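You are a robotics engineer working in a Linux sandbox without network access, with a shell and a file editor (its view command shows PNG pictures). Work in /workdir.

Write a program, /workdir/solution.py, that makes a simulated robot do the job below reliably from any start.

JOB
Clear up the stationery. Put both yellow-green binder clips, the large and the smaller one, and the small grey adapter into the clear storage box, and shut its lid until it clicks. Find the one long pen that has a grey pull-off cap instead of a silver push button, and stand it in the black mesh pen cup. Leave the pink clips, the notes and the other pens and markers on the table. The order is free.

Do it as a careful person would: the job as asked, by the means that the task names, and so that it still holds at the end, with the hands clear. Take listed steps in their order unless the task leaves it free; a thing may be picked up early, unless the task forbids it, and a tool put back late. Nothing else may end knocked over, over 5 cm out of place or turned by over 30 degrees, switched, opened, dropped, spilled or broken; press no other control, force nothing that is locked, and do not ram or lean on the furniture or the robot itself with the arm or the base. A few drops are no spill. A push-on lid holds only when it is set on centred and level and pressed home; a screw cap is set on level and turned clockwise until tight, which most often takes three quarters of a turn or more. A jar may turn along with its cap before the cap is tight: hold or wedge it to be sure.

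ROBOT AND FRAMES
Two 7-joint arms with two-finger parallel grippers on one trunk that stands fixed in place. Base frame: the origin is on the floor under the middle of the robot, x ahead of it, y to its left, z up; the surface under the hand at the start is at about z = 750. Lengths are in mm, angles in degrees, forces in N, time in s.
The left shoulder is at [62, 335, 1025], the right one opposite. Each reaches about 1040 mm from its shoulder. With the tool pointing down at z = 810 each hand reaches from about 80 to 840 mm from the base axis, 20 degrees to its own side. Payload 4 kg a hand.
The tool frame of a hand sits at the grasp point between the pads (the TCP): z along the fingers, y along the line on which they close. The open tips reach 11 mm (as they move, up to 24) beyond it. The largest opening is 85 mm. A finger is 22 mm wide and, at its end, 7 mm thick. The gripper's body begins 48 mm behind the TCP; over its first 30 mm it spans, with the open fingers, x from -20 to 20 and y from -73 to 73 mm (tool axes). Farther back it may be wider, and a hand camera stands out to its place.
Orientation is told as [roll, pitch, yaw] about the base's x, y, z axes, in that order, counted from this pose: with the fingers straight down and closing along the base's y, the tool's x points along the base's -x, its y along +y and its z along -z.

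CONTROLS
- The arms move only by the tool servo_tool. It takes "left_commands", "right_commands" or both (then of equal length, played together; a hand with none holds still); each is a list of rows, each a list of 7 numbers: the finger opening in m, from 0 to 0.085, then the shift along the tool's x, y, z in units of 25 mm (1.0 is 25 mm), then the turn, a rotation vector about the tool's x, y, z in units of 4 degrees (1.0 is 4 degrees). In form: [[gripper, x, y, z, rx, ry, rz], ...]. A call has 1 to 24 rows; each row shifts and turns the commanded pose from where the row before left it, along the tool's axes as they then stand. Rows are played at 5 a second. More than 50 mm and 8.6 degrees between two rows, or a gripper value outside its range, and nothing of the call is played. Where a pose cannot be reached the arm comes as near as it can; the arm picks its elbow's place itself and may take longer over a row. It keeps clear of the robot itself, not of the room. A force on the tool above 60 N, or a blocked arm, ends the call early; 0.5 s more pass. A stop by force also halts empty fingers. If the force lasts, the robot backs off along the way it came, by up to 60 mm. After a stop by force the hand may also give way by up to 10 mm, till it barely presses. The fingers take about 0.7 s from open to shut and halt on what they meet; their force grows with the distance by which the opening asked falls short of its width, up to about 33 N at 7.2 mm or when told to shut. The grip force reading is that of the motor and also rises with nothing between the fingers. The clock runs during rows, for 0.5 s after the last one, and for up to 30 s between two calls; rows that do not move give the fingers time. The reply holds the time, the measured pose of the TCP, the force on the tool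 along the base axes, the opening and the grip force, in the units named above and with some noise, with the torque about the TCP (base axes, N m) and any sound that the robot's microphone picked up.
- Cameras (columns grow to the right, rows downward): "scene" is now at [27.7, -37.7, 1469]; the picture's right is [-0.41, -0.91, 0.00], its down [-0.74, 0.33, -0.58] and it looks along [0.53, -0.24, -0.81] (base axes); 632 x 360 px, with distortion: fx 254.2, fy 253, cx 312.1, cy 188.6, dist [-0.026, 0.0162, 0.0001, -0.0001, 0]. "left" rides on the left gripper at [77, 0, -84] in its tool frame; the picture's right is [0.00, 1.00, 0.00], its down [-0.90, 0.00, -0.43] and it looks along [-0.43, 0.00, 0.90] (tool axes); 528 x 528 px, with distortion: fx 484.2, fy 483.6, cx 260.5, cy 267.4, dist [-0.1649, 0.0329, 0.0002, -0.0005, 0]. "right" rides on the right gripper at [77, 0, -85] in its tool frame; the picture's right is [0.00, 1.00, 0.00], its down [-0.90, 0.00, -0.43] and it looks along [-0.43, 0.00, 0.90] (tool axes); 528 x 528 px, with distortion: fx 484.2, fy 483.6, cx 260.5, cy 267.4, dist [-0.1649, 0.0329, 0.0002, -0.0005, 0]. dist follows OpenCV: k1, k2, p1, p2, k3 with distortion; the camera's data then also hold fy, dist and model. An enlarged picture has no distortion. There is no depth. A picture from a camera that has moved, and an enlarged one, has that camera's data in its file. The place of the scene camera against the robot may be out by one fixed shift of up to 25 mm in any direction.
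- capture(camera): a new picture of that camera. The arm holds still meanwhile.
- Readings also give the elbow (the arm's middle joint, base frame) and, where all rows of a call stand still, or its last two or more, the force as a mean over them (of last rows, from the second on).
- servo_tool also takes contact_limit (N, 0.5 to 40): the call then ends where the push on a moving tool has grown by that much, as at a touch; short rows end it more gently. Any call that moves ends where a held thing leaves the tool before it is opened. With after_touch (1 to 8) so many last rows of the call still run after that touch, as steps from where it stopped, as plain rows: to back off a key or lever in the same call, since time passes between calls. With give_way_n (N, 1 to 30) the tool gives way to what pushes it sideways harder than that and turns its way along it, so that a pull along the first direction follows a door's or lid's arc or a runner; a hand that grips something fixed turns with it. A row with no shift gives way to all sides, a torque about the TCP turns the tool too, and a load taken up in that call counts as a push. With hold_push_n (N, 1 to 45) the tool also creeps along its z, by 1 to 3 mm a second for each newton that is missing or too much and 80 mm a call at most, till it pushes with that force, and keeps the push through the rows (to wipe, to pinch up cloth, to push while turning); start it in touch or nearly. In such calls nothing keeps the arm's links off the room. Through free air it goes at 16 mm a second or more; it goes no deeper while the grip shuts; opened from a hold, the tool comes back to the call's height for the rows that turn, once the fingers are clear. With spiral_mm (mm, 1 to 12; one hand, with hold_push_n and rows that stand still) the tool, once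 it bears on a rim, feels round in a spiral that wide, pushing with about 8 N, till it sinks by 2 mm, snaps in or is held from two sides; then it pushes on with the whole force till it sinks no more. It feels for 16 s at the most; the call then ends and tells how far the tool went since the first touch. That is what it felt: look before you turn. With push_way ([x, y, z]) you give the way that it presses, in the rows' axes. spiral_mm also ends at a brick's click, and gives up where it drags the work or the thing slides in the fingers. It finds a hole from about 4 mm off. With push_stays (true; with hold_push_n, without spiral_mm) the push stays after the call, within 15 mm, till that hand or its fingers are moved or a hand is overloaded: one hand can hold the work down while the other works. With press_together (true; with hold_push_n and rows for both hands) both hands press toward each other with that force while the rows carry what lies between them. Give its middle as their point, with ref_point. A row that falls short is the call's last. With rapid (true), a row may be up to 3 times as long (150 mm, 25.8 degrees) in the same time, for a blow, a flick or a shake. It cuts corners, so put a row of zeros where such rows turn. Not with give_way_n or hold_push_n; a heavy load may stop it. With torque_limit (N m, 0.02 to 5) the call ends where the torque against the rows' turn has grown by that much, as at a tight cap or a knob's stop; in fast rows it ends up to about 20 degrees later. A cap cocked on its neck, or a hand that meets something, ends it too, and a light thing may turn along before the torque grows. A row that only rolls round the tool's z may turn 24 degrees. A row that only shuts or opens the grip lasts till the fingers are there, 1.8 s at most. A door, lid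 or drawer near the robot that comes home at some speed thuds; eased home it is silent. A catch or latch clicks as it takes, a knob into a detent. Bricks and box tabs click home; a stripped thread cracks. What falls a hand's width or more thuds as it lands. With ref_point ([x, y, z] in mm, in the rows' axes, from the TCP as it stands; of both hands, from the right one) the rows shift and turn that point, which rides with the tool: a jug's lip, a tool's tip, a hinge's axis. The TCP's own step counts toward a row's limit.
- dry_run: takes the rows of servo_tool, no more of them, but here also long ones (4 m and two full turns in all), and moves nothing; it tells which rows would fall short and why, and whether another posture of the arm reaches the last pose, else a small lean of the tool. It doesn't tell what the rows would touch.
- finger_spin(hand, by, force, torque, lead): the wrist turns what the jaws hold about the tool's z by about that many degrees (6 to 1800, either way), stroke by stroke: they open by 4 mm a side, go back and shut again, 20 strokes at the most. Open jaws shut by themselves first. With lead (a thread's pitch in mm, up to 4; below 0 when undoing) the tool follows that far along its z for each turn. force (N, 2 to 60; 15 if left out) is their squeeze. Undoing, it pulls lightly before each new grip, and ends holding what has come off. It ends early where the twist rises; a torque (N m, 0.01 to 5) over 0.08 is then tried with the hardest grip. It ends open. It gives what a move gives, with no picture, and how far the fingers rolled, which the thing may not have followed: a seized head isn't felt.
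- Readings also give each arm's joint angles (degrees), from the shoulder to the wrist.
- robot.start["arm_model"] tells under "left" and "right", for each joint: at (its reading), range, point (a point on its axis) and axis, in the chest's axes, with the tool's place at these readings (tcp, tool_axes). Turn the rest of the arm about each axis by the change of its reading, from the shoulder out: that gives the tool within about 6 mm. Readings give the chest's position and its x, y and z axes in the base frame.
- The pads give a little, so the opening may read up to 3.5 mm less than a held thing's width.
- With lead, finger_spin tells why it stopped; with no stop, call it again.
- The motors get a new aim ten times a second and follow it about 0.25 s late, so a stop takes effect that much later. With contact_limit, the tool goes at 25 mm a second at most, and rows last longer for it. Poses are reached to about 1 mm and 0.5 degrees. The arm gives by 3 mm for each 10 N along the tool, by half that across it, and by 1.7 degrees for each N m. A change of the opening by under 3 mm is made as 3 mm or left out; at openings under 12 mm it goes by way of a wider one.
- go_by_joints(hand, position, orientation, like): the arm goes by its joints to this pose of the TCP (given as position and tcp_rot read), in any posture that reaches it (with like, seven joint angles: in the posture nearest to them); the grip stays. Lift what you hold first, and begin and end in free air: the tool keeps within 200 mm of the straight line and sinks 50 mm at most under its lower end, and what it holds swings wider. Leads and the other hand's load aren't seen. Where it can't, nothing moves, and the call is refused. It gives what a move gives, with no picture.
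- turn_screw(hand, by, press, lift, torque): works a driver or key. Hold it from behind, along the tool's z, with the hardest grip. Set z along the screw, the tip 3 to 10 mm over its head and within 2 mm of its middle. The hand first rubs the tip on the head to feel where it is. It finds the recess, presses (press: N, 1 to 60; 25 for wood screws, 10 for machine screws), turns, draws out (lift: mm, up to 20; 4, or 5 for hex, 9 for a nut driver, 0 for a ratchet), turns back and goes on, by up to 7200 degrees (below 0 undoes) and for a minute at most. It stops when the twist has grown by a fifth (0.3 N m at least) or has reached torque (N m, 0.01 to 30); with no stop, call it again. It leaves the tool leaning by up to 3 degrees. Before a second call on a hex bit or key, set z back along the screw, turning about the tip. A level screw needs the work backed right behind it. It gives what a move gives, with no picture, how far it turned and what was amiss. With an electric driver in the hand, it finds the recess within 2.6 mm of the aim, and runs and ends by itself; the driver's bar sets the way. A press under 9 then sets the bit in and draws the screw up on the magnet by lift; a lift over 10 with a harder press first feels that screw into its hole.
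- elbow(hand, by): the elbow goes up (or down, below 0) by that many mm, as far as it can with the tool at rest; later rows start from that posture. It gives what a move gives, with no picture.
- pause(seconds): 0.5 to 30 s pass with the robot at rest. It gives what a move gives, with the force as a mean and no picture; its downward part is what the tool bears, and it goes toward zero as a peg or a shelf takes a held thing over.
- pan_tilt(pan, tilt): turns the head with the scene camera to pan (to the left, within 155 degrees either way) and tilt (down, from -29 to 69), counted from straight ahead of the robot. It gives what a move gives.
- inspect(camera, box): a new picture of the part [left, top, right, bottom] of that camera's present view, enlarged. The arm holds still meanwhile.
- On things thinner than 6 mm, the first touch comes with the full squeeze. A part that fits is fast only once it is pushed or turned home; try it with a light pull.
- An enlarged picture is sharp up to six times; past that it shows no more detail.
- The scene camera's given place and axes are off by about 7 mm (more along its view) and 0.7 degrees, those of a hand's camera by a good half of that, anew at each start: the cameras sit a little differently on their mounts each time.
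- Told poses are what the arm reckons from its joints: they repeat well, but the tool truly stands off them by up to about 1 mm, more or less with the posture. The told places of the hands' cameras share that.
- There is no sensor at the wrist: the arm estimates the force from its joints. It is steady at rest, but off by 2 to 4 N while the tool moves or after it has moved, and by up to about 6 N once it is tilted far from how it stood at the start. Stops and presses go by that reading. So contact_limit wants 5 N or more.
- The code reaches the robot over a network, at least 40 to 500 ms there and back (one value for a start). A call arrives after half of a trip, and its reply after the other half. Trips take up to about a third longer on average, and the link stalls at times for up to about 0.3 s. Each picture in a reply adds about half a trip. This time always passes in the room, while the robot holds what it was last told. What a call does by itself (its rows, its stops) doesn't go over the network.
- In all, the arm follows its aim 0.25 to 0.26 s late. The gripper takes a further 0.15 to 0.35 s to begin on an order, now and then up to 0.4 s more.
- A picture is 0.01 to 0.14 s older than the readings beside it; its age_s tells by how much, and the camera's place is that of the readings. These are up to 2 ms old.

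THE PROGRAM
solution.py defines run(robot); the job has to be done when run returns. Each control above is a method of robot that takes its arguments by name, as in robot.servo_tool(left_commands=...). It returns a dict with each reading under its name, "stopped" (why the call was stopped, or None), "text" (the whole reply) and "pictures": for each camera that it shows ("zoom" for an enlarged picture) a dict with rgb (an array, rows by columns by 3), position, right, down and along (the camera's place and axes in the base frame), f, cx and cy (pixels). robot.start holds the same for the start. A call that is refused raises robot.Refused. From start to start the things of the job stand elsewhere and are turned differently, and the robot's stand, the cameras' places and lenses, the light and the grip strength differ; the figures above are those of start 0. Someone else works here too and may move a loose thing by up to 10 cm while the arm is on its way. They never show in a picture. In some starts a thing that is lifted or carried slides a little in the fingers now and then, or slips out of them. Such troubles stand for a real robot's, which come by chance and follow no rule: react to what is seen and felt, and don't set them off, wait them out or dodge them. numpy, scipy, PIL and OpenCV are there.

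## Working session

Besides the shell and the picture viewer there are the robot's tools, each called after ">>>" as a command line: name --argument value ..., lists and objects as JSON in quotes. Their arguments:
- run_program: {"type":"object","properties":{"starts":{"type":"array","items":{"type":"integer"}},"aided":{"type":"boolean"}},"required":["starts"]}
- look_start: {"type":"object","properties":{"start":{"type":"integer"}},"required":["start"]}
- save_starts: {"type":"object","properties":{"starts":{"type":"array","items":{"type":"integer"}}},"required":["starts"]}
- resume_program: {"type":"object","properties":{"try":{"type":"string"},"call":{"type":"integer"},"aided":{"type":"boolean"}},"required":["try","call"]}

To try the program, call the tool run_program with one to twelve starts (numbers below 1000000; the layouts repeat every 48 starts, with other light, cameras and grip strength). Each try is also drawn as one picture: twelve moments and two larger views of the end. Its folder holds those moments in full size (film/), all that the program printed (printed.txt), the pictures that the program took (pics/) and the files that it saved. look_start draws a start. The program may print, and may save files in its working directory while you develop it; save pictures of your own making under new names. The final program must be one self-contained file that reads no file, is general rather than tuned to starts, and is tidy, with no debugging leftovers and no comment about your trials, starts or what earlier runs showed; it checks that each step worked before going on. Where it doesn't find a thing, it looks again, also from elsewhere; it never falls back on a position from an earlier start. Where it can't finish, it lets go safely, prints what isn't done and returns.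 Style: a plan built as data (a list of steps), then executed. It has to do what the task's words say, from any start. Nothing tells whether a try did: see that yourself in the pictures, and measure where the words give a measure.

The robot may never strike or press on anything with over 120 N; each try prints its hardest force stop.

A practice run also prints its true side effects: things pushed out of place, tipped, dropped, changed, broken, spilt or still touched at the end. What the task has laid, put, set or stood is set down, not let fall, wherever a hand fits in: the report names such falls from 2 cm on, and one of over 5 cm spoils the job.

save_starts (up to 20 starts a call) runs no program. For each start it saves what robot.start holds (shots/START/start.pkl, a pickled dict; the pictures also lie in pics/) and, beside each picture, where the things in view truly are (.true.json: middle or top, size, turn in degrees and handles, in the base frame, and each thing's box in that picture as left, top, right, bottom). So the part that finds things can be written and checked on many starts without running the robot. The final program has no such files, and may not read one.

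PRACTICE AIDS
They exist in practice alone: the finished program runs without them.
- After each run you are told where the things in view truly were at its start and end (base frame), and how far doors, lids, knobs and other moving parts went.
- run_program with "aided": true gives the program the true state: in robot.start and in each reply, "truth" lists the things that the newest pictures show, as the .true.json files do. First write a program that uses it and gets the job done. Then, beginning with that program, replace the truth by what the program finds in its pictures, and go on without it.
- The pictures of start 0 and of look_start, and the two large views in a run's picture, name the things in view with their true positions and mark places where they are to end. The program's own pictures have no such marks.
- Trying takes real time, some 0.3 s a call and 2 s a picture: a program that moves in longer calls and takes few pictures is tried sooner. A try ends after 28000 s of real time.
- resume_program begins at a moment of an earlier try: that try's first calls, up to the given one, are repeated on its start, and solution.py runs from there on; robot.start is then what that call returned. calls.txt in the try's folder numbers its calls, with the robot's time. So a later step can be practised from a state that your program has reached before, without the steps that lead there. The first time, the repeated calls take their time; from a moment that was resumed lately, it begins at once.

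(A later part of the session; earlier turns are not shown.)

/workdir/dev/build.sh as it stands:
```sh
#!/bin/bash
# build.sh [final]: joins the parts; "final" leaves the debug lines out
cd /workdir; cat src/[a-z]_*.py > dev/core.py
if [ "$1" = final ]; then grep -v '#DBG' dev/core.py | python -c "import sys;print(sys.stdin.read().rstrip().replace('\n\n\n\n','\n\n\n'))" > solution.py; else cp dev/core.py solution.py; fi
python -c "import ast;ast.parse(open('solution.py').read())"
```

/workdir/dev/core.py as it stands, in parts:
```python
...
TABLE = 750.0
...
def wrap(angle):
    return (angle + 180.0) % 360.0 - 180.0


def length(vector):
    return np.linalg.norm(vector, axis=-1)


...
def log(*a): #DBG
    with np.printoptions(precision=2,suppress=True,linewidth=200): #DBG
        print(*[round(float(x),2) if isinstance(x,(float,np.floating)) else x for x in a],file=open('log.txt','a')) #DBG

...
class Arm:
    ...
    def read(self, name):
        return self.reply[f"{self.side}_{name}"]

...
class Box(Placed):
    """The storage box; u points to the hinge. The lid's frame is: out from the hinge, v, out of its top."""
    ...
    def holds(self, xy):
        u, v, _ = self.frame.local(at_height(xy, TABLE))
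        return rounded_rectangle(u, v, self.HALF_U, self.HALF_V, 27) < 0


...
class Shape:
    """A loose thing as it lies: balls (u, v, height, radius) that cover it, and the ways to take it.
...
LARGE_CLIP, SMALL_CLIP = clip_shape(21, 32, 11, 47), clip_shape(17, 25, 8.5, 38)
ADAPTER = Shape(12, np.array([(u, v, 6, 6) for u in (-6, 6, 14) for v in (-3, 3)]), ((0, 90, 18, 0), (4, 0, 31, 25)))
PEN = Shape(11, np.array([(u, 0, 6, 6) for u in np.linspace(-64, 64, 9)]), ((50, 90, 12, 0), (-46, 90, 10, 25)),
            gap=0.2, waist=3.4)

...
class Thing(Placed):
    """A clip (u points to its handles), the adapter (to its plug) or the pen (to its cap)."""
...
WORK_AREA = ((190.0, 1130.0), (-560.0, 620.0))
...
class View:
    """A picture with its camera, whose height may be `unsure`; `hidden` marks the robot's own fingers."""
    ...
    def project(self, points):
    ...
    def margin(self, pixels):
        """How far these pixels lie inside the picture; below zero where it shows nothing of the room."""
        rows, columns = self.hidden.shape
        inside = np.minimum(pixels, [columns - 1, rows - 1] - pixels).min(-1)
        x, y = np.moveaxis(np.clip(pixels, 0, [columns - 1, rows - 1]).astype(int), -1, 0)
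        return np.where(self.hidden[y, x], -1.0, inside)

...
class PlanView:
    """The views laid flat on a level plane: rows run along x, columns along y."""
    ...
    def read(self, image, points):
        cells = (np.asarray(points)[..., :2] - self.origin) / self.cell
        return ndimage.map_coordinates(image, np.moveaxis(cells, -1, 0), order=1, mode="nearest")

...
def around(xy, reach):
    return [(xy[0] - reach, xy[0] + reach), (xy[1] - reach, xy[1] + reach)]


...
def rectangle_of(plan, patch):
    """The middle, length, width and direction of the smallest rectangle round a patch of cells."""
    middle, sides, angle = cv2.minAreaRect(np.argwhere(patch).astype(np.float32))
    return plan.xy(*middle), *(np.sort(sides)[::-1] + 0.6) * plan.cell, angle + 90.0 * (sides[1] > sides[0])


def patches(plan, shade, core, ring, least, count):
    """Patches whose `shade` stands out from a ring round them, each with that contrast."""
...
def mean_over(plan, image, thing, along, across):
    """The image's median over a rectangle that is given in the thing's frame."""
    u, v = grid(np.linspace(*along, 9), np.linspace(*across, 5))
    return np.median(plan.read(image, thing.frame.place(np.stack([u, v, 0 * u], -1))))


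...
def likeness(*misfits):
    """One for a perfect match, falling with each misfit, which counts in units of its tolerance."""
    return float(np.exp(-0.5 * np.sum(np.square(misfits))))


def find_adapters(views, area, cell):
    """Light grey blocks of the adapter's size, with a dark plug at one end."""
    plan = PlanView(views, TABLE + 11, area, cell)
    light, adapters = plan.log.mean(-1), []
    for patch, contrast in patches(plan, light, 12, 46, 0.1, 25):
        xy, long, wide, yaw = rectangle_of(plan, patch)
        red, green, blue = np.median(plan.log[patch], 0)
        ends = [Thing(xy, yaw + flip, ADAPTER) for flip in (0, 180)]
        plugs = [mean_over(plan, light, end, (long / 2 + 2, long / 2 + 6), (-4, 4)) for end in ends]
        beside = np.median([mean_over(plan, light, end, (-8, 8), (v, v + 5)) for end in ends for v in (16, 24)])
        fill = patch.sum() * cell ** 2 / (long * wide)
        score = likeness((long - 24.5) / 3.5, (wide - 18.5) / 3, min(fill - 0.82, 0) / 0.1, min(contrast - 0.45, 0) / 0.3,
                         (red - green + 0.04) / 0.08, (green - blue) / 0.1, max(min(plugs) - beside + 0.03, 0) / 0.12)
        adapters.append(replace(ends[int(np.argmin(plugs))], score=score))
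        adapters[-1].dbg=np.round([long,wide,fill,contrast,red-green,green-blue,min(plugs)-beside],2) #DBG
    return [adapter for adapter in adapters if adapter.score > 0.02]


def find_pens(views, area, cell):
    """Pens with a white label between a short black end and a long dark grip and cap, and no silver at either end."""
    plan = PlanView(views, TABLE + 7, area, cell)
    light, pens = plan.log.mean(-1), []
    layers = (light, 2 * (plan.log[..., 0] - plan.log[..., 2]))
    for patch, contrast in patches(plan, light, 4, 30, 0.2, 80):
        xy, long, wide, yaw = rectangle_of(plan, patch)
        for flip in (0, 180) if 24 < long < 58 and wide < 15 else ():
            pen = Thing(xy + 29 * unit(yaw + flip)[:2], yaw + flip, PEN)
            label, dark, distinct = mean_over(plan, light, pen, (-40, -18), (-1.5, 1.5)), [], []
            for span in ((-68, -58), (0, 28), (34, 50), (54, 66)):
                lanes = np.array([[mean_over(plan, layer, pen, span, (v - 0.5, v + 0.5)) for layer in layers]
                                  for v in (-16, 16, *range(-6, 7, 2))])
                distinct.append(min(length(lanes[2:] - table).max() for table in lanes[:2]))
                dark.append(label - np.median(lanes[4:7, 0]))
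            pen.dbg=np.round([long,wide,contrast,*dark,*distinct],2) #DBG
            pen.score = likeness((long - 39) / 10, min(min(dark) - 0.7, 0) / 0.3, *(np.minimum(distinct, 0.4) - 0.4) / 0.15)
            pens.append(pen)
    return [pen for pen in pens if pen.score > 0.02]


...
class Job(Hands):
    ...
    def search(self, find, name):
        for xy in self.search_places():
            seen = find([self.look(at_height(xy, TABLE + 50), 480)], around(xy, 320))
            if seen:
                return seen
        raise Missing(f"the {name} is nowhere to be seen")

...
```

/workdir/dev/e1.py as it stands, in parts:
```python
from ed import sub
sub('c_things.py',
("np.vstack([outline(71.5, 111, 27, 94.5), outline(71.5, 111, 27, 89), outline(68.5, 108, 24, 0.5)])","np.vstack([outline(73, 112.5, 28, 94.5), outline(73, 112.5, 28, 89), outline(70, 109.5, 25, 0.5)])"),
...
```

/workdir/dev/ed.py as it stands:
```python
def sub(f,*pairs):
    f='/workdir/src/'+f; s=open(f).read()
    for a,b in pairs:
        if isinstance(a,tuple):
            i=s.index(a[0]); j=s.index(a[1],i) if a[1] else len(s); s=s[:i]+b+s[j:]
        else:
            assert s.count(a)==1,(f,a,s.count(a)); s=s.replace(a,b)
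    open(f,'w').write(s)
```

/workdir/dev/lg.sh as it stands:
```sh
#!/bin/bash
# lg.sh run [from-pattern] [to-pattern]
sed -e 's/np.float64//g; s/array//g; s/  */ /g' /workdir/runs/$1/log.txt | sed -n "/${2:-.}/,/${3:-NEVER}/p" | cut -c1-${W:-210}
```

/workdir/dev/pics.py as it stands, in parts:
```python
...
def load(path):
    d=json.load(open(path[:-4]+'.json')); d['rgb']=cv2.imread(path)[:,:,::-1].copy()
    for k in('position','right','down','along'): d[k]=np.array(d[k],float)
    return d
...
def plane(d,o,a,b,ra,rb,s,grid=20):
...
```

>>> run_program --starts '[106,107,108,109,110]' --aided true

```text
start 106: the program ran to its end; ended at 509 s after 339 calls; force stops 0; side effects: usb adapter was dropped, not set down; adapter was let fall 11 cm into its place; picture: runs/017_start106/film.png
truly, at the start (base frame, mm): large binder clip middle [399.0, 2.0, 754.0], turned -126.0 degrees; storage box middle [799.0, -163.0, 798.0], turned 47.0 degrees; medium binder clip middle [359.0, 61.0, 753.0], turned 37.0 degrees; adapter middle [358.0, -116.0, 756.0], turned 11.0 degrees; storage box lid middle [898.0, -57.0, 827.0], turned to 182.3 degrees (shut 0.0, open 182.0); capped pen middle [420.0, -235.0, 755.0], turned 0.0 degrees; pen cup middle [413.0, 420.0, 799.0], turned -92.0 degrees; pen cap middle [421.0, -179.0, 755.0], turned 0.0 degrees; medium green clip jaw middle [359.0, 62.0, 756.0], turned to -0.0 degrees (shut 0.0, open 36.0); upper medium green clip handle middle [377.0, 75.0, 754.0], turned to -0.0 degrees (shut 0.0, open 163.0); lower medium green clip handle middle [377.0, 75.0, 751.0], turned to -0.0 degrees (shut 0.0, open 163.0); upper large green clip handle middle [381.0, -22.0, 754.0], turned to -0.0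 degrees (shut 0.0, open 162.0)
truly, at the end (base frame, mm): storage box middle [800.0, -166.0, 798.0], turned 47.0 degrees; medium binder clip middle [821.0, -187.0, 758.0], turned 60.0 degrees; adapter middle [349.0, -117.0, 759.0], turned -6.0 degrees; storage box lid middle [798.0, -168.0, 855.0], turned to -0.0 degrees (shut 0.0, open 182.0); capped pen middle [417.0, 419.0, 819.0], turned -88.0 degrees; pen cup middle [413.0, 420.0, 799.0], turned -91.0 degrees; pen cap middle [417.0, 418.0, 875.0], turned -88.0 degrees; phone middle [590.0, -432.0, 754.0], turned 84.0 degrees
truly, parts that move: storage box lid turns from 0 (shut) to 182 (open) degrees: 182.3 at the start, -0 to 182.3 on the way, -0 at the end; medium green clip jaw turns from 0 (shut) to 36 (open) degrees: -0 at the start, -0 to -0 on the way, -0 at the end; upper medium green clip handle turns from 0 (shut) to 163 (open) degrees: -0 at the start, -0 to 0.1 on the way, -0 at the end; lower medium green clip handle turns from 0 (shut) to 163 (open) degrees: -0 at the start, -0 to -0 on the way, -0 at the end; upper large green clip handle turns from 0 (shut) to 162 (open) degrees: -0 at the start, -0 to -0 on the way, -0 at the end; large green clip jaw turns from 0 (shut) to 36 (open) degrees: -0 at the start, -0 to -0 on the way, -0 at the end; lower large green clip handle turns from 0 (shut) to 162 (open) degrees: -0 at the start, -0 to -0 on the way, -0 at the end; small pink clip jaw turns from 0 (shut) to 36 (open) degrees: -0 at the start, -0 to -0 on the way, -0 at the end
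put one yellow-green clip into the box: the thing slipped out of the fingers
put the other yellow-green clip into the box: the thing slipped out of the fingers
put the adapter into the box: the thing slipped out of the fingers
put the adapter into the box: no adapter is to be seen on the table
Not done: put the adapter into the box

start 107: the program ran to its end; ended at 514 s after 333 calls; force stops 0; side effects: none; picture: runs/017_start107/film.png
truly, at the start (base frame, mm): large binder clip middle [634.0, -31.0, 754.0], turned 126.0 degrees; storage box middle [754.0, -223.0, 798.0], turned 45.0 degrees; medium binder clip middle [409.0, -115.0, 753.0], turned -80.0 degrees; adapter middle [507.0, -339.0, 756.0], turned 124.0 degrees; storage box lid middle [856.0, -121.0, 827.0], turned to 182.3 degrees (shut 0.0, open 182.0); capped pen middle [520.0, -235.0, 755.0], turned 0.0 degrees; pen cup middle [614.0, 378.0, 799.0], turned 120.0 degrees; upper medium green clip handle middle [414.0, -138.0, 754.0], turned to -0.0 degrees (shut 0.0, open 163.0); medium green clip jaw middle [410.0, -116.0, 756.0], turned to -0.0 degrees (shut 0.0, open 36.0); lower medium green clip handle middle [414.0, -138.0, 751.0], turned to -0.0 degrees (shut 0.0, open 163.0)
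truly, at the end (base frame, mm): storage box middle [754.0, -226.0, 798.0], turned 45.0 degrees; medium binder clip middle [789.0, -232.0, 758.0], turned 15.0 degrees; adapter middle [765.0, -260.0, 762.0], turned -151.0 degrees; storage box lid middle [753.0, -228.0, 855.0], turned to -0.0 degrees (shut 0.0, open 182.0); capped pen middle [614.0, 393.0, 819.0], turned 113.0 degrees; pen cup middle [614.0, 378.0, 799.0], turned 120.0 degrees; pen cap middle [613.0, 395.0, 875.0], turned 113.0 degrees; phone middle [690.0, -432.0, 754.0], turned 84.0 degrees
truly, parts that move: storage box lid turns from 0 (shut) to 182 (open) degrees: 182.3 at the start, -0 to 182.3 on the way, -0 at the end; upper medium green clip handle turns from 0 (shut) to 163 (open) degrees: -0 at the start, -0 to 0.1 on the way, -0 at the end; medium green clip jaw turns from 0 (shut) to 36 (open) degrees: -0 at the start, -0 to -0 on the way, -0 at the end; lower medium green clip handle turns from 0 (shut) to 163 (open) degrees: -0 at the start, -0 to -0 on the way, -0 at the end; small pink clip jaw turns from 0 (shut) to 36 (open) degrees: -0 at the start, -0 to -0 on the way, -0 at the end; black pen button slides from 0 (shut) to 7 (open) mm: -0 at the start, -0 to -0 on the way, -0 at the end; upper large green clip handle turns from 0 (shut) to 162 (open) degrees: -0 at the start, -0 to -0 on the way, -0 at the end; large green clip jaw turns from 0 (shut) to 36 (open) degrees: -0 at the start, -0 to -0 on the way, -0 at the end
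put one yellow-green clip into the box: the thing slipped out of the fingers
put the other yellow-green clip into the box: the thing slipped out of the fingers
put the adapter into the box: the thing slipped out of the fingers
stand the capped pen in the cup: the thing slipped out of the fingers
Done.

start 108: the program ran to its end; ended at 426 s after 306 calls; force stops 0; side effects: none; picture: runs/017_start108/film.png
truly, at the start (base frame, mm): large binder clip middle [403.0, 67.0, 754.0], turned 104.0 degrees; storage box middle [662.0, -65.0, 798.0], turned 79.0 degrees; medium binder clip middle [380.0, -55.0, 753.0], turned -4.0 degrees; adapter middle [447.0, -325.0, 756.0], turned -177.0 degrees; storage box lid middle [689.0, 78.0, 827.0], turned to 182.3 degrees (shut 0.0, open 182.0); capped pen middle [420.0, -235.0, 755.0], turned 0.0 degrees; pen cup middle [477.0, 357.0, 799.0], turned 8.0 degrees; pen cap middle [421.0, -179.0, 755.0], turned 0.0 degrees; medium green clip jaw middle [381.0, -55.0, 756.0], turned to -0.0 degrees (shut 0.0, open 36.0); upper medium green clip handle middle [404.0, -56.0, 754.0], turned to -0.0 degrees (shut 0.0, open 163.0); lower medium green clip handle middle [404.0, -56.0, 751.0], turned to -0.0 degrees (shut 0.0, open 163.0); large green clip jaw middle [403.0, 68.0, 758.0], turned to -0.0 degrees (shut 0.0, open 36.0); upper large green clip handle middle [396.0, 96.0, 754.0], turned to -0.0 degrees (shut 0.0, open 162.0); lower large green clip handle middle [396.0, 96.0, 752.0], turned to -0.0 degrees (shut 0.0, open 162.0)
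truly, at the end (base frame, mm): storage box middle [662.0, -66.0, 798.0], turned 79.0 degrees; adapter middle [625.0, -106.0, 762.0], turned 78.0 degrees; storage box lid middle [662.0, -68.0, 855.0], turned to -0.0 degrees (shut 0.0, open 182.0); capped pen middle [477.0, 356.0, 819.0], turned 112.0 degrees; pen cup middle [477.0, 357.0, 799.0], turned 8.0 degrees; pen cap middle [477.0, 358.0, 875.0], turned 112.0 degrees; phone middle [590.0, -432.0, 754.0], turned 84.0 degrees
truly, parts that move: storage box lid turns from 0 (shut) to 182 (open) degrees: 182.3 at the start, -0 to 182.3 on the way, -0 at the end; medium green clip jaw turns from 0 (shut) to 36 (open) degrees: -0 at the start, -0 to -0 on the way, -0 at the end; upper medium green clip handle turns from 0 (shut) to 163 (open) degrees: -0 at the start, -0 to -0 on the way, -0 at the end; lower medium green clip handle turns from 0 (shut) to 163 (open) degrees: -0 at the start, -0 to -0 on the way, -0 at the end; large green clip jaw turns from 0 (shut) to 36 (open) degrees: -0 at the start, -0 to -0 on the way, -0 at the end; upper large green clip handle turns from 0 (shut) to 162 (open) degrees: -0 at the start, -0 to -0 on the way, -0 at the end; lower large green clip handle turns from 0 (shut) to 162 (open) degrees: -0 at the start, -0 to -0 on the way, -0 at the end; small pink clip jaw turns from 0 (shut) to 36 (open) degrees: -0 at the start, -0 to -0 on the way, -0 at the end
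put one yellow-green clip into the box: the thing slipped out of the fingers
put the other yellow-green clip into the box: the thing slipped out of the fingers
put the adapter into the box: the thing slipped out of the fingers
stand the capped pen in the cup: the thing slipped out of the fingers
Done.

start 109: the program ran to its end; ended at 589 s after 341 calls; force stops 0; side effects: usb adapter on the floor; picture: runs/017_start109/film.png
truly, at the start (base frame, mm): large binder clip middle [473.0, 11.0, 754.0], turned 175.0 degrees; storage box middle [763.0, -46.0, 798.0], turned 37.0 degrees; medium binder clip middle [328.0, 229.0, 753.0], turned 49.0 degrees; adapter middle [329.0, -174.0, 756.0], turned -2.0 degrees; storage box lid middle [879.0, 41.0, 827.0], turned to 182.3 degrees (shut 0.0, open 182.0); capped pen middle [470.0, -185.0, 755.0], turned 0.0 degrees; pen cup middle [619.0, 438.0, 799.0], turned 1.0 degrees; medium green clip jaw middle [329.0, 230.0, 756.0], turned to -0.0 degrees (shut 0.0, open 36.0); upper medium green clip handle middle [344.0, 247.0, 754.0], turned to -0.0 degrees (shut 0.0, open 163.0); upper large green clip handle middle [443.0, 14.0, 754.0], turned to -0.0 degrees (shut 0.0, open 162.0); large green clip jaw middle [471.0, 11.0, 758.0], turned to -0.0 degrees (shut 0.0, open 36.0); lower large green clip handle middle [443.0, 14.0, 752.0], turned to -0.0 degrees (shut 0.0, open 162.0); black pen button middle [622.0, 128.0, 756.0], slid to -0.0 (shut 0.0, open 7.0); pen cap middle [471.0, -129.0, 755.0], turned 0.0 degrees; memo note middle [646.0, 245.0, 750.0], its own corners [[678.0, 202.0, 750.0], [690.0, 277.0, 750.0], [614.0, 289.0, 750.0], [603.0, 214.0, 750.0]], 100% lying open
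truly, at the end (base frame, mm): large binder clip middle [764.0, -48.0, 759.0], turned 52.0 degrees; storage box middle [765.0, -48.0, 798.0], turned 36.0 degrees; storage box lid middle [763.0, -49.0, 855.0], turned to -0.0 degrees (shut 0.0, open 182.0); capped pen middle [621.0, 437.0, 819.0], turned -97.0 degrees; pen cup middle [619.0, 438.0, 799.0], turned 1.0 degrees; pen cap middle [621.0, 436.0, 875.0], turned -97.0 degrees; phone middle [640.0, -382.0, 754.0], turned 84.0 degrees
truly, parts that move: storage box lid turns from 0 (shut) to 182 (open) degrees: 182.3 at the start, -0 to 182.3 on the way, -0 at the end; medium green clip jaw turns from 0 (shut) to 36 (open) degrees: -0 at the start, -0 to -0 on the way, -0 at the end; upper medium green clip handle turns from 0 (shut) to 163 (open) degrees: -0 at the start, -0 to -0 on the way, -0 at the end; upper large green clip handle turns from 0 (shut) to 162 (open) degrees: -0 at the start, -0 to 0.1 on the way, -0 at the end; large green clip jaw turns from 0 (shut) to 36 (open) degrees: -0 at the start, -0 to -0 on the way, -0 at the end; lower large green clip handle turns from 0 (shut) to 162 (open) degrees: -0 at the start, -0 to -0 on the way, -0 at the end; black pen button slides from 0 (shut) to 7 (open) mm: -0 at the start, -0 to -0 on the way, -0 at the end; lower medium green clip handle turns from 0 (shut) to 163 (open) degrees: -0 at the start, -0 to -0 on the way, -0 at the end
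put one yellow-green clip into the box: the thing slipped out of the fingers
put the other yellow-green clip into the box: the thing slipped out of the fingers
put the adapter into the box: the thing slipped out of the fingers
put the adapter into the box: no adapter is to be seen on the table
Not done: put the adapter into the box

start 110: the program ran to its end; ended at 547 s after 368 calls; force stops 0; side effects: clip on the floor; picture: runs/017_start110/film.png
truly, at the start (base frame, mm): large binder clip middle [362.0, 224.0, 754.0], turned 116.0 degrees; storage box middle [736.0, -117.0, 798.0], turned 169.0 degrees; adapter middle [548.0, -361.0, 756.0], turned -63.0 degrees; storage box lid middle [593.0, -90.0, 827.0], turned to 182.3 degrees (shut 0.0, open 182.0); capped pen middle [470.0, -235.0, 755.0], turned 0.0 degrees; pen cup middle [457.0, 392.0, 799.0], turned 129.0 degrees; large green clip jaw middle [362.0, 226.0, 758.0], turned to -0.0 degrees (shut 0.0, open 36.0); upper large green clip handle middle [349.0, 251.0, 754.0], turned to -0.0 degrees (shut 0.0, open 162.0); lower large green clip handle middle [349.0, 251.0, 752.0], turned to -0.0 degrees (shut 0.0, open 162.0); medium green clip jaw middle [354.0, -195.0, 756.0], turned to -0.0 degrees (shut 0.0, open 36.0); pen cap middle [471.0, -179.0, 755.0], turned 0.0 degrees; upper medium green clip handle middle [339.0, -212.0, 754.0], turned to -0.0 degrees (shut 0.0, open 163.0); black pen button middle [622.0, 78.0, 756.0], slid to -0.0 (shut 0.0, open 7.0); memo note middle [646.0, 195.0, 750.0], its own corners [[678.0, 152.0, 750.0], [690.0, 227.0, 750.0], [614.0, 239.0, 750.0], [603.0, 164.0, 750.0]], 100% lying open; memo note middle [657.0, 93.0, 750.0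], its own corners [[638.0, 43.0, 750.0], [708.0, 74.0, 750.0], [677.0, 143.0, 750.0], [607.0, 113.0, 750.0]], 100% lying open; small pink clip jaw middle [654.0, 246.0, 755.0], turned to -0.0 degrees (shut 0.0, open 36.0)
truly, at the end (base frame, mm): large binder clip middle [717.0, -140.0, 757.0], turned -26.0 degrees; storage box middle [740.0, -117.0, 798.0], turned 169.0 degrees; adapter middle [741.0, -86.0, 762.0], turned -26.0 degrees; storage box lid middle [742.0, -117.0, 855.0], turned to -0.0 degrees (shut 0.0, open 182.0); capped pen middle [459.0, 391.0, 819.0], turned 117.0 degrees; pen cup middle [457.0, 392.0, 799.0], turned 129.0 degrees; pen cap middle [458.0, 392.0, 875.0], turned 117.0 degrees; phone middle [640.0, -432.0, 754.0], turned 84.0 degrees
truly, parts that move: storage box lid turns from 0 (shut) to 182 (open) degrees: 182.3 at the start, -0 to 182.3 on the way, -0 at the end; large green clip jaw turns from 0 (shut) to 36 (open) degrees: -0 at the start, -0 to -0 on the way, -0 at the end; upper large green clip handle turns from 0 (shut) to 162 (open) degrees: -0 at the start, -0 to -0 on the way, -0 at the end; lower large green clip handle turns from 0 (shut) to 162 (open) degrees: -0 at the start, -0 to -0 on the way, -0 at the end; medium green clip jaw turns from 0 (shut) to 36 (open) degrees: -0 at the start, -0 to -0 on the way, -0 at the end; upper medium green clip handle turns from 0 (shut) to 163 (open) degrees: -0 at the start, -0 to -0 on the way, -0 at the end; black pen button slides from 0 (shut) to 7 (open) mm: -0 at the start, -0 to -0 on the way, -0 at the end; small pink clip jaw turns from 0 (shut) to 36 (open) degrees: -0 at the start, -0 to -0 on the way, -0 at the end
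put one yellow-green clip into the box: the thing slipped out of the fingers
put the other yellow-green clip into the box: no yellow-green clip is to be seen on the table
put the adapter into the box: the thing slipped out of the fingers
stand the capped pen in the cup: the thing slipped out of the fingers
Not done: put the other yellow-green clip into the box
```

```bash
cd /workdir && for s in 106 107 108 109 110; do echo "## $s"; W=150 dev/lg.sh 017_start$s | grep -E -A4 "FAULT drop" | grep -E "FAULT|TRUTH.*(clip|adapter|pen \[)" | cut -c1-90; done; W=170 dev/lg.sh 017_start110 . "STEP put the other" | grep -v "^camera" | tail -42 | head -30
```

```text
## 106
FAULT drop yellow-green clip [401.53 6.23 884.83]
 TRUTH large binder clip [ 394. -6. 754. -127. 4.]
FAULT drop yellow-green clip [357.62 60.02 885.37]
 TRUTH medium binder clip [358. 54. 755. 27. 177.]
FAULT drop adapter [ 361.78 -115.22 885.69]
 TRUTH adapter [ 349. -117. 759. -6. 90.]
## 107
FAULT drop yellow-green clip [636.39 -31.6 884.83]
 TRUTH large binder clip [663. -1. 754. 152. 4.]
FAULT drop yellow-green clip [ 405.88 -110.34 885.37]
 TRUTH medium binder clip [454. -59. 755. 30. 177.]
FAULT drop adapter [ 507.24 -336.11 885.69]
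 TRUTH adapter [ 520. -317. 759. 97. 90.]
FAULT drop capped pen [ 527.4 -105.94 863.6 ]
 TRUTH capped pen [ 481. -160. 755. -164. 90.]
## 108
FAULT drop yellow-green clip [378.31 -55.1 885.37]
 TRUTH medium binder clip [338. -62. 753. 168. 4.]
FAULT drop yellow-green clip [403.53 64.49 884.83]
 TRUTH large binder clip [404. 67. 754. 98. 4.]
FAULT drop adapter [ 443.61 -325.08 885.69]
 TRUTH adapter [ 445. -323. 759. 139. 90.]
FAULT drop capped pen [ 422. -104.54 863.6 ]
 TRUTH capped pen [ 399. -163. 755. 178. 90.]
## 109
FAULT drop yellow-green clip [474.43 10.72 884.83]
 TRUTH large binder clip [478. 25. 756. 175. 176.]
FAULT drop yellow-green clip [327.15 228.17 885.37]
 TRUTH medium binder clip [327. 187. 753. -91. 4.]
FAULT drop adapter [ 332.61 -173.19 885.69]
 TRUTH adapter [ 522. -353. 9. -27. 90.]
## 110
FAULT drop yellow-green clip [ 355.02 -193.11 885.37]
FAULT drop adapter [ 549.59 -363.18 885.69]
 TRUTH adapter [ 528. -391. 759. 49. 90.]
FAULT drop capped pen [ 470.5 -105.64 863.6 ]
 TRUTH capped pen [ 454. -164. 755. 178. 90.]
lid swing [125. 0. 18.5] spin 0.0 [[50.0, -10.0], [50.0, -10.0], [50.0, -10.0], [50.0, -10.0], [50.0, -10.0]] cost 21.12
approach left [ 518.34 -113.35 788.87] [-30. 62. -30.] cost 20.99 open 0.0 t 252.2
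swung [1.1, 0.2, -1.6]
 TRUTH large binder clip [ 717. -140. 757. -26. 4.]
 TRUTH storage box [ 741. -117. 798. 169. 0.]
 TRUTH adapter [741. -86. 762. -26. 90.]
 TRUTH storage box lid [ 742. -117. 859. 2.8 0. ]
box merit 2.30 share 1.00 [ 741.58 -114.63] 168.6 0.0 3.42 next 1.19
lid angle 174 merit 0.36 expected 25
box Box(xy=([ 741.58, -114.63]), yaw=(168.59627650635957), lid=0.0, rise=0.0)
== STEP press the lid shut 444.6
approach right [ 799.63 -125.65 904.1 ] [37.81 22.5 37.81] cost 23.78 open 0.0 t 403.7
straighten left [11.3, 21.9, 61.9, 79.6, -19.1, 89.8, 99.0]
 now [-29.3, 15.3, 0.6, 78.5, -0.2, 86.1, 79.9]
HEARD click 464.4
press [-3.9, -1.2, 8.7] 0.79 True
== STEP stand the capped pen in the cup 467.6
see capped pen [(([ 480.5, -215. ]), 90, 11, 0.75)]
 TRUTH storage box lid [ 742. -117. 855. -0. 0.]
see capped pen [(([ 470.5, -229.9]), 90, 11, 0.95)]
approach left [ 470.5 -172.61 776.33] [-90. 37.5 -90. ] cost 7.31 open 28.0 t 478.1
see capped pen [(([ 470.5, -231.2]), 90, 11, 0.95)]
corrected [ 0. -1.3] 0.0
lowered None [-0.5 -0.19 -0.33] [0.6, 1.3, -0.7] w 28.1
grip 12.7 of 12 30.0 [0.5, 1.3, -0.4]
FAULT drop capped pen [ 470.5 -105.64 863.6 ]
HEARD thud, thud 496.3
TROUBLE stand the capped pen in the cup the thing slipped out of the fingers
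 TRUTH capped pen [ 454. -164. 755. 178. 90.]
see capped pen [(([ 453.54, -157.68]), 88, 11, 0.98), (([ 453.34, -157.1 ]), 88, 11, 0.6)]
```

```bash
cd /workdir/dev && cat > t18.py <<'E'
import core,glob,re,sys,time,cv2
from core import *
from pics import load,plane
core.log=lambda *a:None
cases={'106':(349,-117,-6),'107':(520,-317,97),'108':(445,-323,139),'110':(528,-391,49)}
ims=[]
for s,(x,y,yaw) in cases.items():
    d='../runs/017_start'+s; n=0
    L=open(d+'/log.txt').read()
    t0=float(re.findall(r'HEARD thud[^\n]* ([0-9.]+)\nTROUBLE put the adapter',L)[0])
    calls=[int(l.split()[0]) for l in open(d+'/calls.txt') if ('capture' in l or 'inspect' in l) and float(l.split()[1])>=t0-0.1]
    for f in sorted(glob.glob(d+'/pics/*.png')):
        k=int(f.split('/')[-1][:3])
        if k<calls[0] or 'scene' in f: continue
        p=load(f); v=View(p)
        if v.margin(v.project(np.array([[x,y,760.]])))[0]<25: continue
        a=[t for t in find_adapters([v],around((x,y),120),1.0 if 'zoom' in f else 0.6) if length(t.xy-(x,y))<45]
        print(s,f[-13:],[( (t.xy-(x,y)).round(),round(wrap(t.yaw-yaw)),t.shape.height,round(t.score,2),t.dbg if hasattr(t,'dbg') else '') for t in a])
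        ims.append(plane(p,(x,y,767),(0,-1,0),(-1,0,0),(-50,50),(-50,50),3,0)); n+=1
        if n==3: break
    ims+= [0*ims[0]]*(3-n)
cv2.imwrite('../viz/side.png',np.hstack([np.vstack(ims[i:i+3]) for i in range(0,12,3)]))
E
python t18.py
```

```text
106 /219_zoom.png [(array([26., -7.]), -165, 12, 0.96, array([ 2.508e+01,  1.900e+01,  8.800e-01,  8.900e-01, -5.000e-02,
       -1.000e-02, -3.700e-01]))]
106 /220_zoom.png [(array([26., -7.]), -163, 12, 0.97, array([ 2.492e+01,  1.884e+01,  9.000e-01,  9.100e-01, -5.000e-02,
       -2.000e-02, -3.500e-01]))]
106 /227_left.png [(array([12.,  4.]), -164, 12, 0.92, array([24.83, 19.14,  0.91,  0.96, -0.06, -0.03, -0.55]))]
107 218_right.png [(array([ -6., -18.]), -152, 12, 0.29, array([24.3 , 23.01,  0.91,  0.94, -0.06,  0.04, -0.37]))]
107 /221_zoom.png [(array([ -9., -26.]), -153, 12, 0.78, array([ 2.667e+01,  1.863e+01,  9.000e-01,  8.700e-01, -5.000e-02,
        3.000e-02, -2.000e-02]))]
107 228_right.png [(array([-14., -20.]), -153, 12, 0.84, array([23.82, 18.  ,  0.92,  0.93, -0.05,  0.05, -0.47]))]
108 /196_zoom.png []
108 204_right.png [(array([ 1., -4.]), -139, 12, 0.7, array([ 2.376e+01,  1.716e+01,  9.400e-01,  8.600e-01, -9.000e-02,
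       -2.000e-02, -4.900e-01]))]
108 209_right.png [(array([ 1., -4.]), -136, 12, 0.69, array([ 2.402e+01,  1.693e+01,  9.300e-01,  8.700e-01, -9.000e-02,
       -2.000e-02, -4.400e-01]))]
110 /226_left.png [(array([22., 32.]), 68, 12, 0.88, array([24.24, 17.8 ,  0.92,  0.94, -0.07, -0.03, -0.42]))]
110 234_right.png [(array([23., 20.]), 68, 12, 0.94, array([25.58, 18.07,  0.93,  0.96, -0.04,  0.  , -0.47]))]
110 250_right.png [(array([-3.,  5.]), 179, 12, 0.21, array([26.01, 13.4 ,  0.94,  0.77, -0.04,  0.  , -0.41]))]
```

View /workdir/viz/side.png

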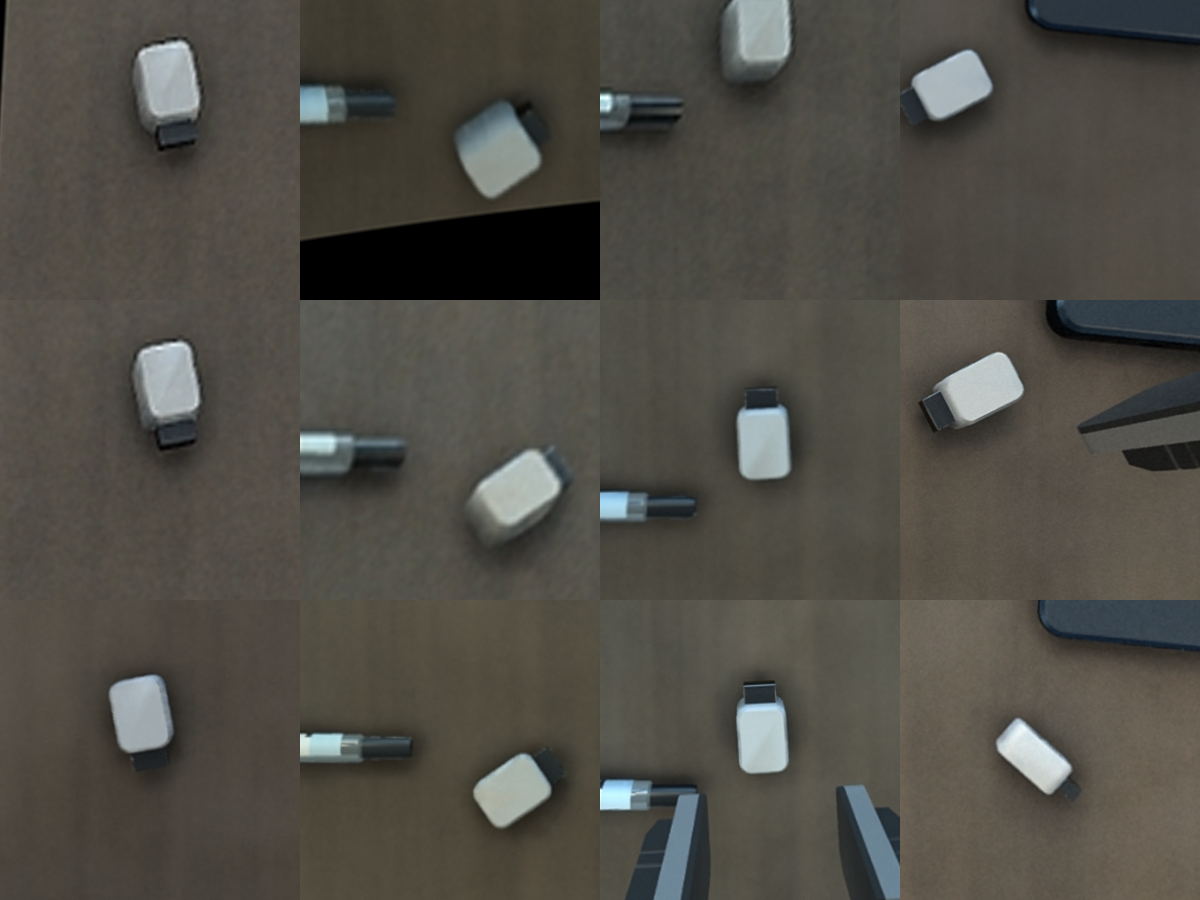

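```bash
cd /workdir/dev && python - <<'E'
from ed import sub
sub('c_things.py',
("""ADAPTER = Shape(12, np.array([(u, v, 6, 6) for u in (-6, 6, 14) for v in (-3, 3)]), ((0, 90, 18, 0), (4, 0, 31, 25)))
""","""ADAPTER = Shape(12, np.array([(u, v, 6, 6) for u in (-6, 6, 14) for v in (-3, 3)]), ((0, 90, 18, 0), (4, 0, 31, 25)))
ADAPTER_ON_EDGE = Shape(18, np.array([(u, 0, z, 6) for u in (-6, 6, 14) for z in (6, 12)]), ((0, 90, 12, 0), (4, 0, 31, 25)))
"""))
sub('d_vision.py',
(("def find_adapters(","def find_pens("),'''def find_adapters(views, area, cell):
    """Light grey blocks of the adapter's size, flat or on edge, with a dark plug at one end."""
    adapters = []
    for shape, width, certainty in ((ADAPTER, 18.5, 1.0), (ADAPTER_ON_EDGE, 13.0, 0.8)):
        plan = PlanView(views, TABLE + shape.height - 1, area, cell)
        light = plan.log.mean(-1)
        for patch, contrast in patches(plan, light, 0.65 * width, 46, 0.1, 25):
            xy, long, wide, yaw = rectangle_of(plan, patch)
            red, green, blue = np.median(plan.log[patch], 0)
            ends = [Thing(xy, yaw + flip, shape) for flip in (0, 180)]
            plugs = [mean_over(plan, light, end, (long / 2 + 2, long / 2 + 6), (-width / 5, width / 5)) for end in ends]
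            beside = np.median([mean_over(plan, light, end, (-8, 8), (v, v + 5)) for end in ends for v in (16, 24)])
            fill = patch.sum() * cell ** 2 / (long * wide)
            score = likeness((long - 24.5) / 3.5, (wide - width) / 3, min(fill - 0.82, 0) / 0.1, min(contrast - 0.45, 0) / 0.3,
                             (red - green + 0.04) / 0.08, (green - blue) / 0.1, max(min(plugs) - beside + 0.03, 0) / 0.12)
            adapters.append(replace(ends[int(np.argmin(plugs))], score=certainty * score))
            adapters[-1].dbg=np.round([long,wide,fill,contrast,red-green,green-blue,min(plugs)-beside],2).tolist() #DBG
    return [adapter for adapter in adapters
            if adapter.score > max([0.02] + [other.score for other in adapters if 0 < length(other.xy - adapter.xy) < 15])]


'''))
E
./build.sh; cat > t18.py <<'E'
import core,glob,re,sys,time,cv2
from core import *
from pics import load,plane
core.log=lambda *a:None
cases={'106':(349,-117,-6,240),'107':(520,-317,97,240),'108':(445,-323,139,215),'110':(528,-391,49,245)}
ims=[]
for s,(x,y,yaw,k0) in cases.items():
    d='../runs/017_start'+s; n=0
    for f in sorted(glob.glob(d+'/pics/*.png')):
        k=int(f.split('/')[-1][:3])
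        if k<k0 or 'scene' in f: continue
        p=load(f); v=View(p)
        if v.margin(v.project(np.array([[x,y,760.]])))[0]<25: continue
        a=[t for t in find_adapters([v],around((x,y),120),1.0 if 'zoom' in f else 0.6) if length(t.xy-(x,y))<45]
        print(s,f[-13:],[( (t.xy-(x,y)).round().tolist(),round(wrap(t.yaw-yaw)),t.shape.height,round(t.score,2),t.dbg if hasattr(t,'dbg') else '') for t in a])
        ims.append(plane(p,(x,y,767),(0,-1,0),(-1,0,0),(-40,40),(-40,40),3,0)); n+=1
        if n==4: break
    ims+= [0*ims[0]]*(4-n)
cv2.imwrite('../viz/side.png',np.hstack([np.vstack(ims[i:i+4]) for i in range(0,16,4)]))
E
python t18.py; sed -n 1,40p t7.py
```

```text
106 250_right.png [([7.0, -1.0], -179, 18, 0.59, [23.43, 12.05, 0.92, 0.92, -0.09, -0.03, -0.49])]
106 /253_zoom.png [([17.0, -10.0], 179, 18, 0.76, [23.55, 13.13, 0.91, 0.87, -0.05, -0.01, -0.25])]
106 /254_zoom.png [([17.0, -10.0], 179, 18, 0.67, [23.42, 14.37, 0.86, 0.86, -0.05, -0.02, -0.25])]
106 /261_left.png [([4.0, 1.0], 179, 18, 0.76, [25.0, 12.82, 0.93, 0.94, -0.05, -0.02, -0.43])]
107 246_right.png [([7.0, 3.0], -178, 12, 0.08, [24.92, 24.63, 0.89, 0.92, -0.12, -0.01, -0.52])]
107 249_right.png [([0.0, 2.0], 0, 18, 0.68, [23.77, 12.36, 0.93, 0.94, -0.06, 0.04, -0.65])]
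107 /252_zoom.png [([6.0, -1.0], 2, 18, 0.49, [27.5, 14.15, 0.87, 0.93, -0.04, 0.03, -0.01])]
107 260_right.png [([1.0, 2.0], 1, 18, 0.68, [23.67, 13.52, 0.93, 0.95, -0.06, 0.04, -0.6])]
108 225_right.png [([-3.0, 0.0], -180, 18, 0.54, [23.06, 12.24, 0.93, 0.88, -0.1, -0.02, -0.39])]
108 /228_zoom.png [([42.0, -1.0], 180, 18, 0.72, [24.31, 12.92, 0.91, 0.87, -0.08, 0.01, -0.18])]
108 235_right.png [([-0.0, 0.0], -180, 18, 0.58, [23.98, 13.51, 0.9, 0.91, -0.1, -0.02, -0.46])]
108 241_right.png [([-3.0, -1.0], 180, 18, 0.5, [23.15, 11.74, 0.92, 0.9, -0.1, -0.02, -0.41])]
110 250_right.png [([-2.0, 6.0], 180, 18, 0.77, [25.42, 12.88, 0.93, 0.88, -0.04, -0.0, -0.42])]
110 /253_zoom.png [([12.0, 15.0], -179, 18, 0.23, [24.26, 13.34, 0.89, 0.97, -0.09, -0.04, 0.14])]
110 298_right.png [([-2.0, 6.0], 180, 18, 0.7, [25.2, 14.41, 0.89, 0.91, -0.04, 0.0, -0.47])]
110 304_right.png [([-2.0, 1.0], -1, 18, 0.34, [29.06, 12.62, 0.91, 0.82, -0.04, 0.0, -0.22])]
from t4 import *
import sys
D=pickle.load(open('data.pkl','rb'))
np.set_printoptions(precision=2,suppress=True,linewidth=220)
def bestview(Hs,c):
    c=np.array(c,float); return min(Hs[2:],key=lambda v:length(v.project(c)-264))
def truth(T,n):
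    t=T[n]; c=np.array(t['centre'][:2]); 
    if n=='capped pen': return c+[0,5.5],90
    return c,t['yaw']
F={'clip':(find_clips,['large binder clip','medium binder clip']),'adapter':(find_adapters,['adapter']),'pen':(find_pens,['capped pen'])}[sys.argv[1]]
def show(tag,T,found,names):
    for f in sorted(found,key=lambda f:-f.score)[:4]:
        n=min(names,key=lambda n:length(truth(T,n)[0]-f.xy)); c,y=truth(T,n)
        ok=length(c-f.xy)<40
        print(' ',tag,n[:5] if ok else 'FALSE',np.round(f.xy-c if ok else f.xy,1),round(float(wrap(f.yaw-y))) if ok else '','h',f.shape.height,'s%.2f'%f.score,f.dbg)
for s,(T,Z,Hs) in D.items():
    t=time.time(); r=F[0](Z,WORK_AREA,1.0); print(s,'%.1f'%(time.time()-t)); show('scene',T,r,F[1])
    for n in F[1]:
        c=T[n]['centre']; show('hand ',T,[f for f in F[0]([bestview(Hs,c)],around(c,150),0.5) if len(F[1])==1 or length(f.xy-c[:2])<40],F[1])
```

View /workdir/viz/side.png

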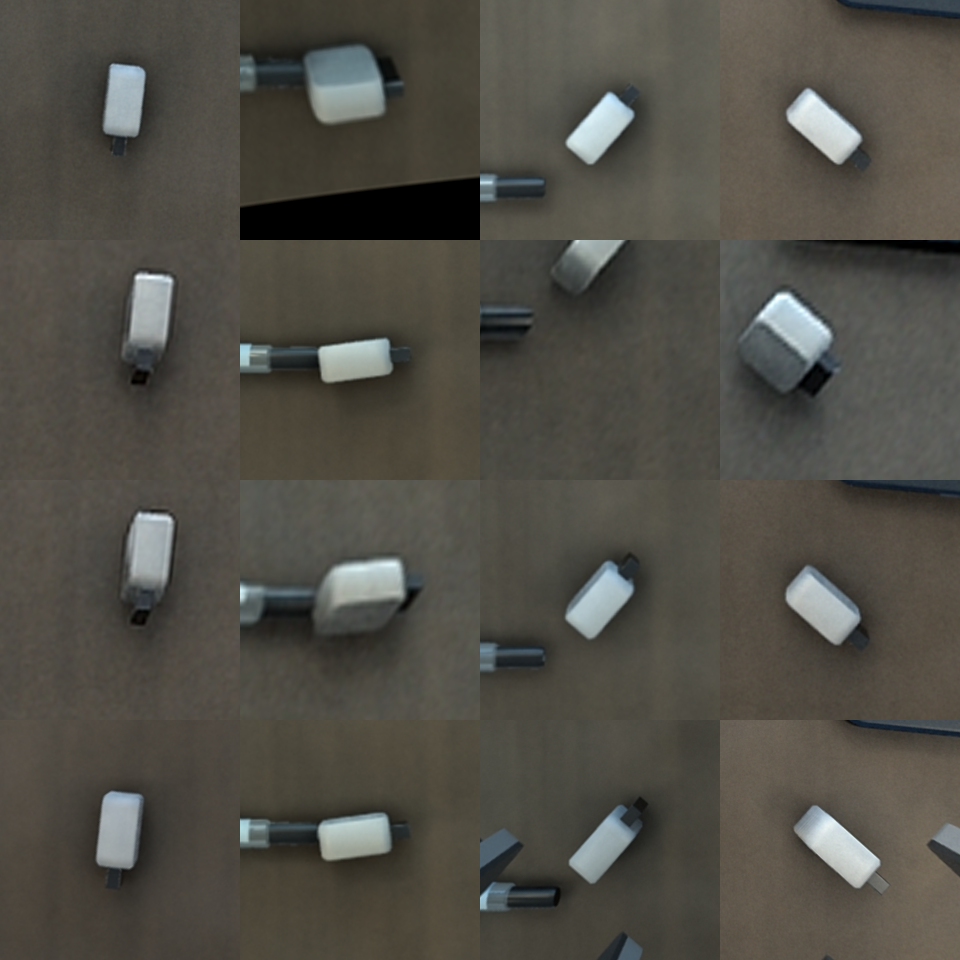

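```bash
cd /workdir/dev && cat > t19.py <<'E'
import core,glob,re,sys,time,cv2
from core import *
from pics import load,plane
core.log=lambda *a:None
ims=[];rows=[]
for d in sorted(glob.glob('../runs/01[347]_*'))[int(sys.argv[1])::2]:
    L=open(d+'/log.txt').read()
    T=[np.array(m.split(),float) for m in re.findall(r'TRUTH \S* adapter \[([^\]]*)\]',L)]
    b=np.array(re.search(r'TRUTH \S* storage box \[([^\]]*)\]',L)[1].split(),float); B=Box(b[:2],b[3])
    Z=sorted(glob.glob(d+'/pics/*_zoom.png'))
    sets=[([load(f) for f in Z[:5]],WORK_AREA,1.0,'scene')]
    for f in sorted(glob.glob(d+'/pics/*t.png')):
        p=load(f)
        if p['along'][2]<-0.8 and p['position'][2]<1080:
            c=p['position']+p['along']*(755-p['position'][2])/p['along'][2]
            sets.append(([p],around(c,190),0.6,f[-13:]))
    for P,area,cell,tag in sets:
        for t in find_adapters([View(p) for p in P],area,cell):
            if t.score>0.08 and t.xy[0]<960 and not B.holds(t.xy) and min(length(t.xy-x[:2]) for x in T)>(60 if tag=='scene' else 25):
                print(d[8:],tag,t.xy.round(),t.shape.height,round(t.score,2),t.dbg,flush=True)
E
(timeout 570 python t19.py 0 > /tmp/a0.txt &  timeout 570 python t19.py 1 > /tmp/a1.txt; wait); cat /tmp/a0.txt /tmp/a1.txt | sort -k6,6nr | awk '{print}' | cut -c1-130 | head -40; cat /tmp/a[01].txt | wc -l
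```

```text
013_start55 151_right.png [ 522. -323.] 18 0.16 [24.96, 9.36, 0.86, 0.38, -0.14, -0.05, -0.57]
013_start65 052_right.png [ 602. -126.] 18 0.08 [23.25, 10.82, 0.66, 0.41, -0.1, -0.07, -0.53]
013_start67 038_right.png [ 530. -329.] 18 0.12 [23.44, 15.92, 0.68, 0.52, -0.07, -0.07, -0.09]
014_start55 094_right.png [ 522. -323.] 18 0.12 [25.56, 8.76, 0.94, 0.37, -0.14, -0.05, -0.51]
014_start68 064_right.png [ 427. -192.] 18 0.08 [24.96, 11.16, 0.8, 0.99, -0.05, -0.02, 0.21]
014_start55 103_right.png [ 905. -368.] 12 0.24 [20.76, 15.96, 0.74, 0.65, -0.05, -0.05, -0.66]
014_start72 /172_left.png [ 564. -267.] 12 0.19 [19.56, 18.96, 0.72, 0.64, -0.08, 0.03, -0.0]
017_start107 104_right.png [ 780. -103.] 12 0.1 [29.21, 16.06, 0.71, 0.46, -0.12, 0.0, -0.01]
014_start75 092_right.png [214. 125.] 18 0.51 [25.56, 10.56, 0.88, 0.51, -0.07, -0.02, -0.18]
017_start106 235_right.png [274. -24.] 12 0.22 [19.86, 16.22, 0.79, 0.42, -0.1, -0.03, -0.23]
014_start76 /505_left.png [116. 355.] 18 0.17 [24.96, 11.16, 0.69, 1.21, -0.1, -0.06, -0.78]
013_start60 /154_left.png [258. -89.] 12 0.14 [26.76, 21.36, 0.66, 0.48, -0.06, -0.0, -0.78]
014_start76 /225_left.png [117. 354.] 18 0.14 [23.76, 9.96, 0.7, 1.19, -0.1, -0.07, -0.79]
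014_start76 /366_left.png [116. 355.] 18 0.14 [26.76, 12.36, 0.67, 1.21, -0.09, -0.06, -0.78]
013_start63 /075_left.png [713.  59.] 18 0.12 [23.16, 12.36, 0.63, 0.81, -0.05, 0.04, -0.83]
017_start110 scene [659. 269.] 18 0.11 [20.78, 13.22, 0.76, 0.53, 0.08, -0.04, -1.01]
014_start76 /295_left.png [117. 354.] 18 0.1 [24.36, 9.96, 0.67, 1.19, -0.1, -0.07, -0.77]
017_start108 scene [647. 256.] 18 0.09 [22.44, 12.14, 0.75, 0.53, 0.11, -0.0, -0.69]
014_start70 scene [658. 266.] 18 0.08 [20.73, 12.55, 0.78, 0.52, 0.1, -0.05, -0.97]
014_start76 /436_left.png [116. 354.] 18 0.08 [28.56, 12.96, 0.67, 1.21, -0.09, -0.07, -0.79]
20
```

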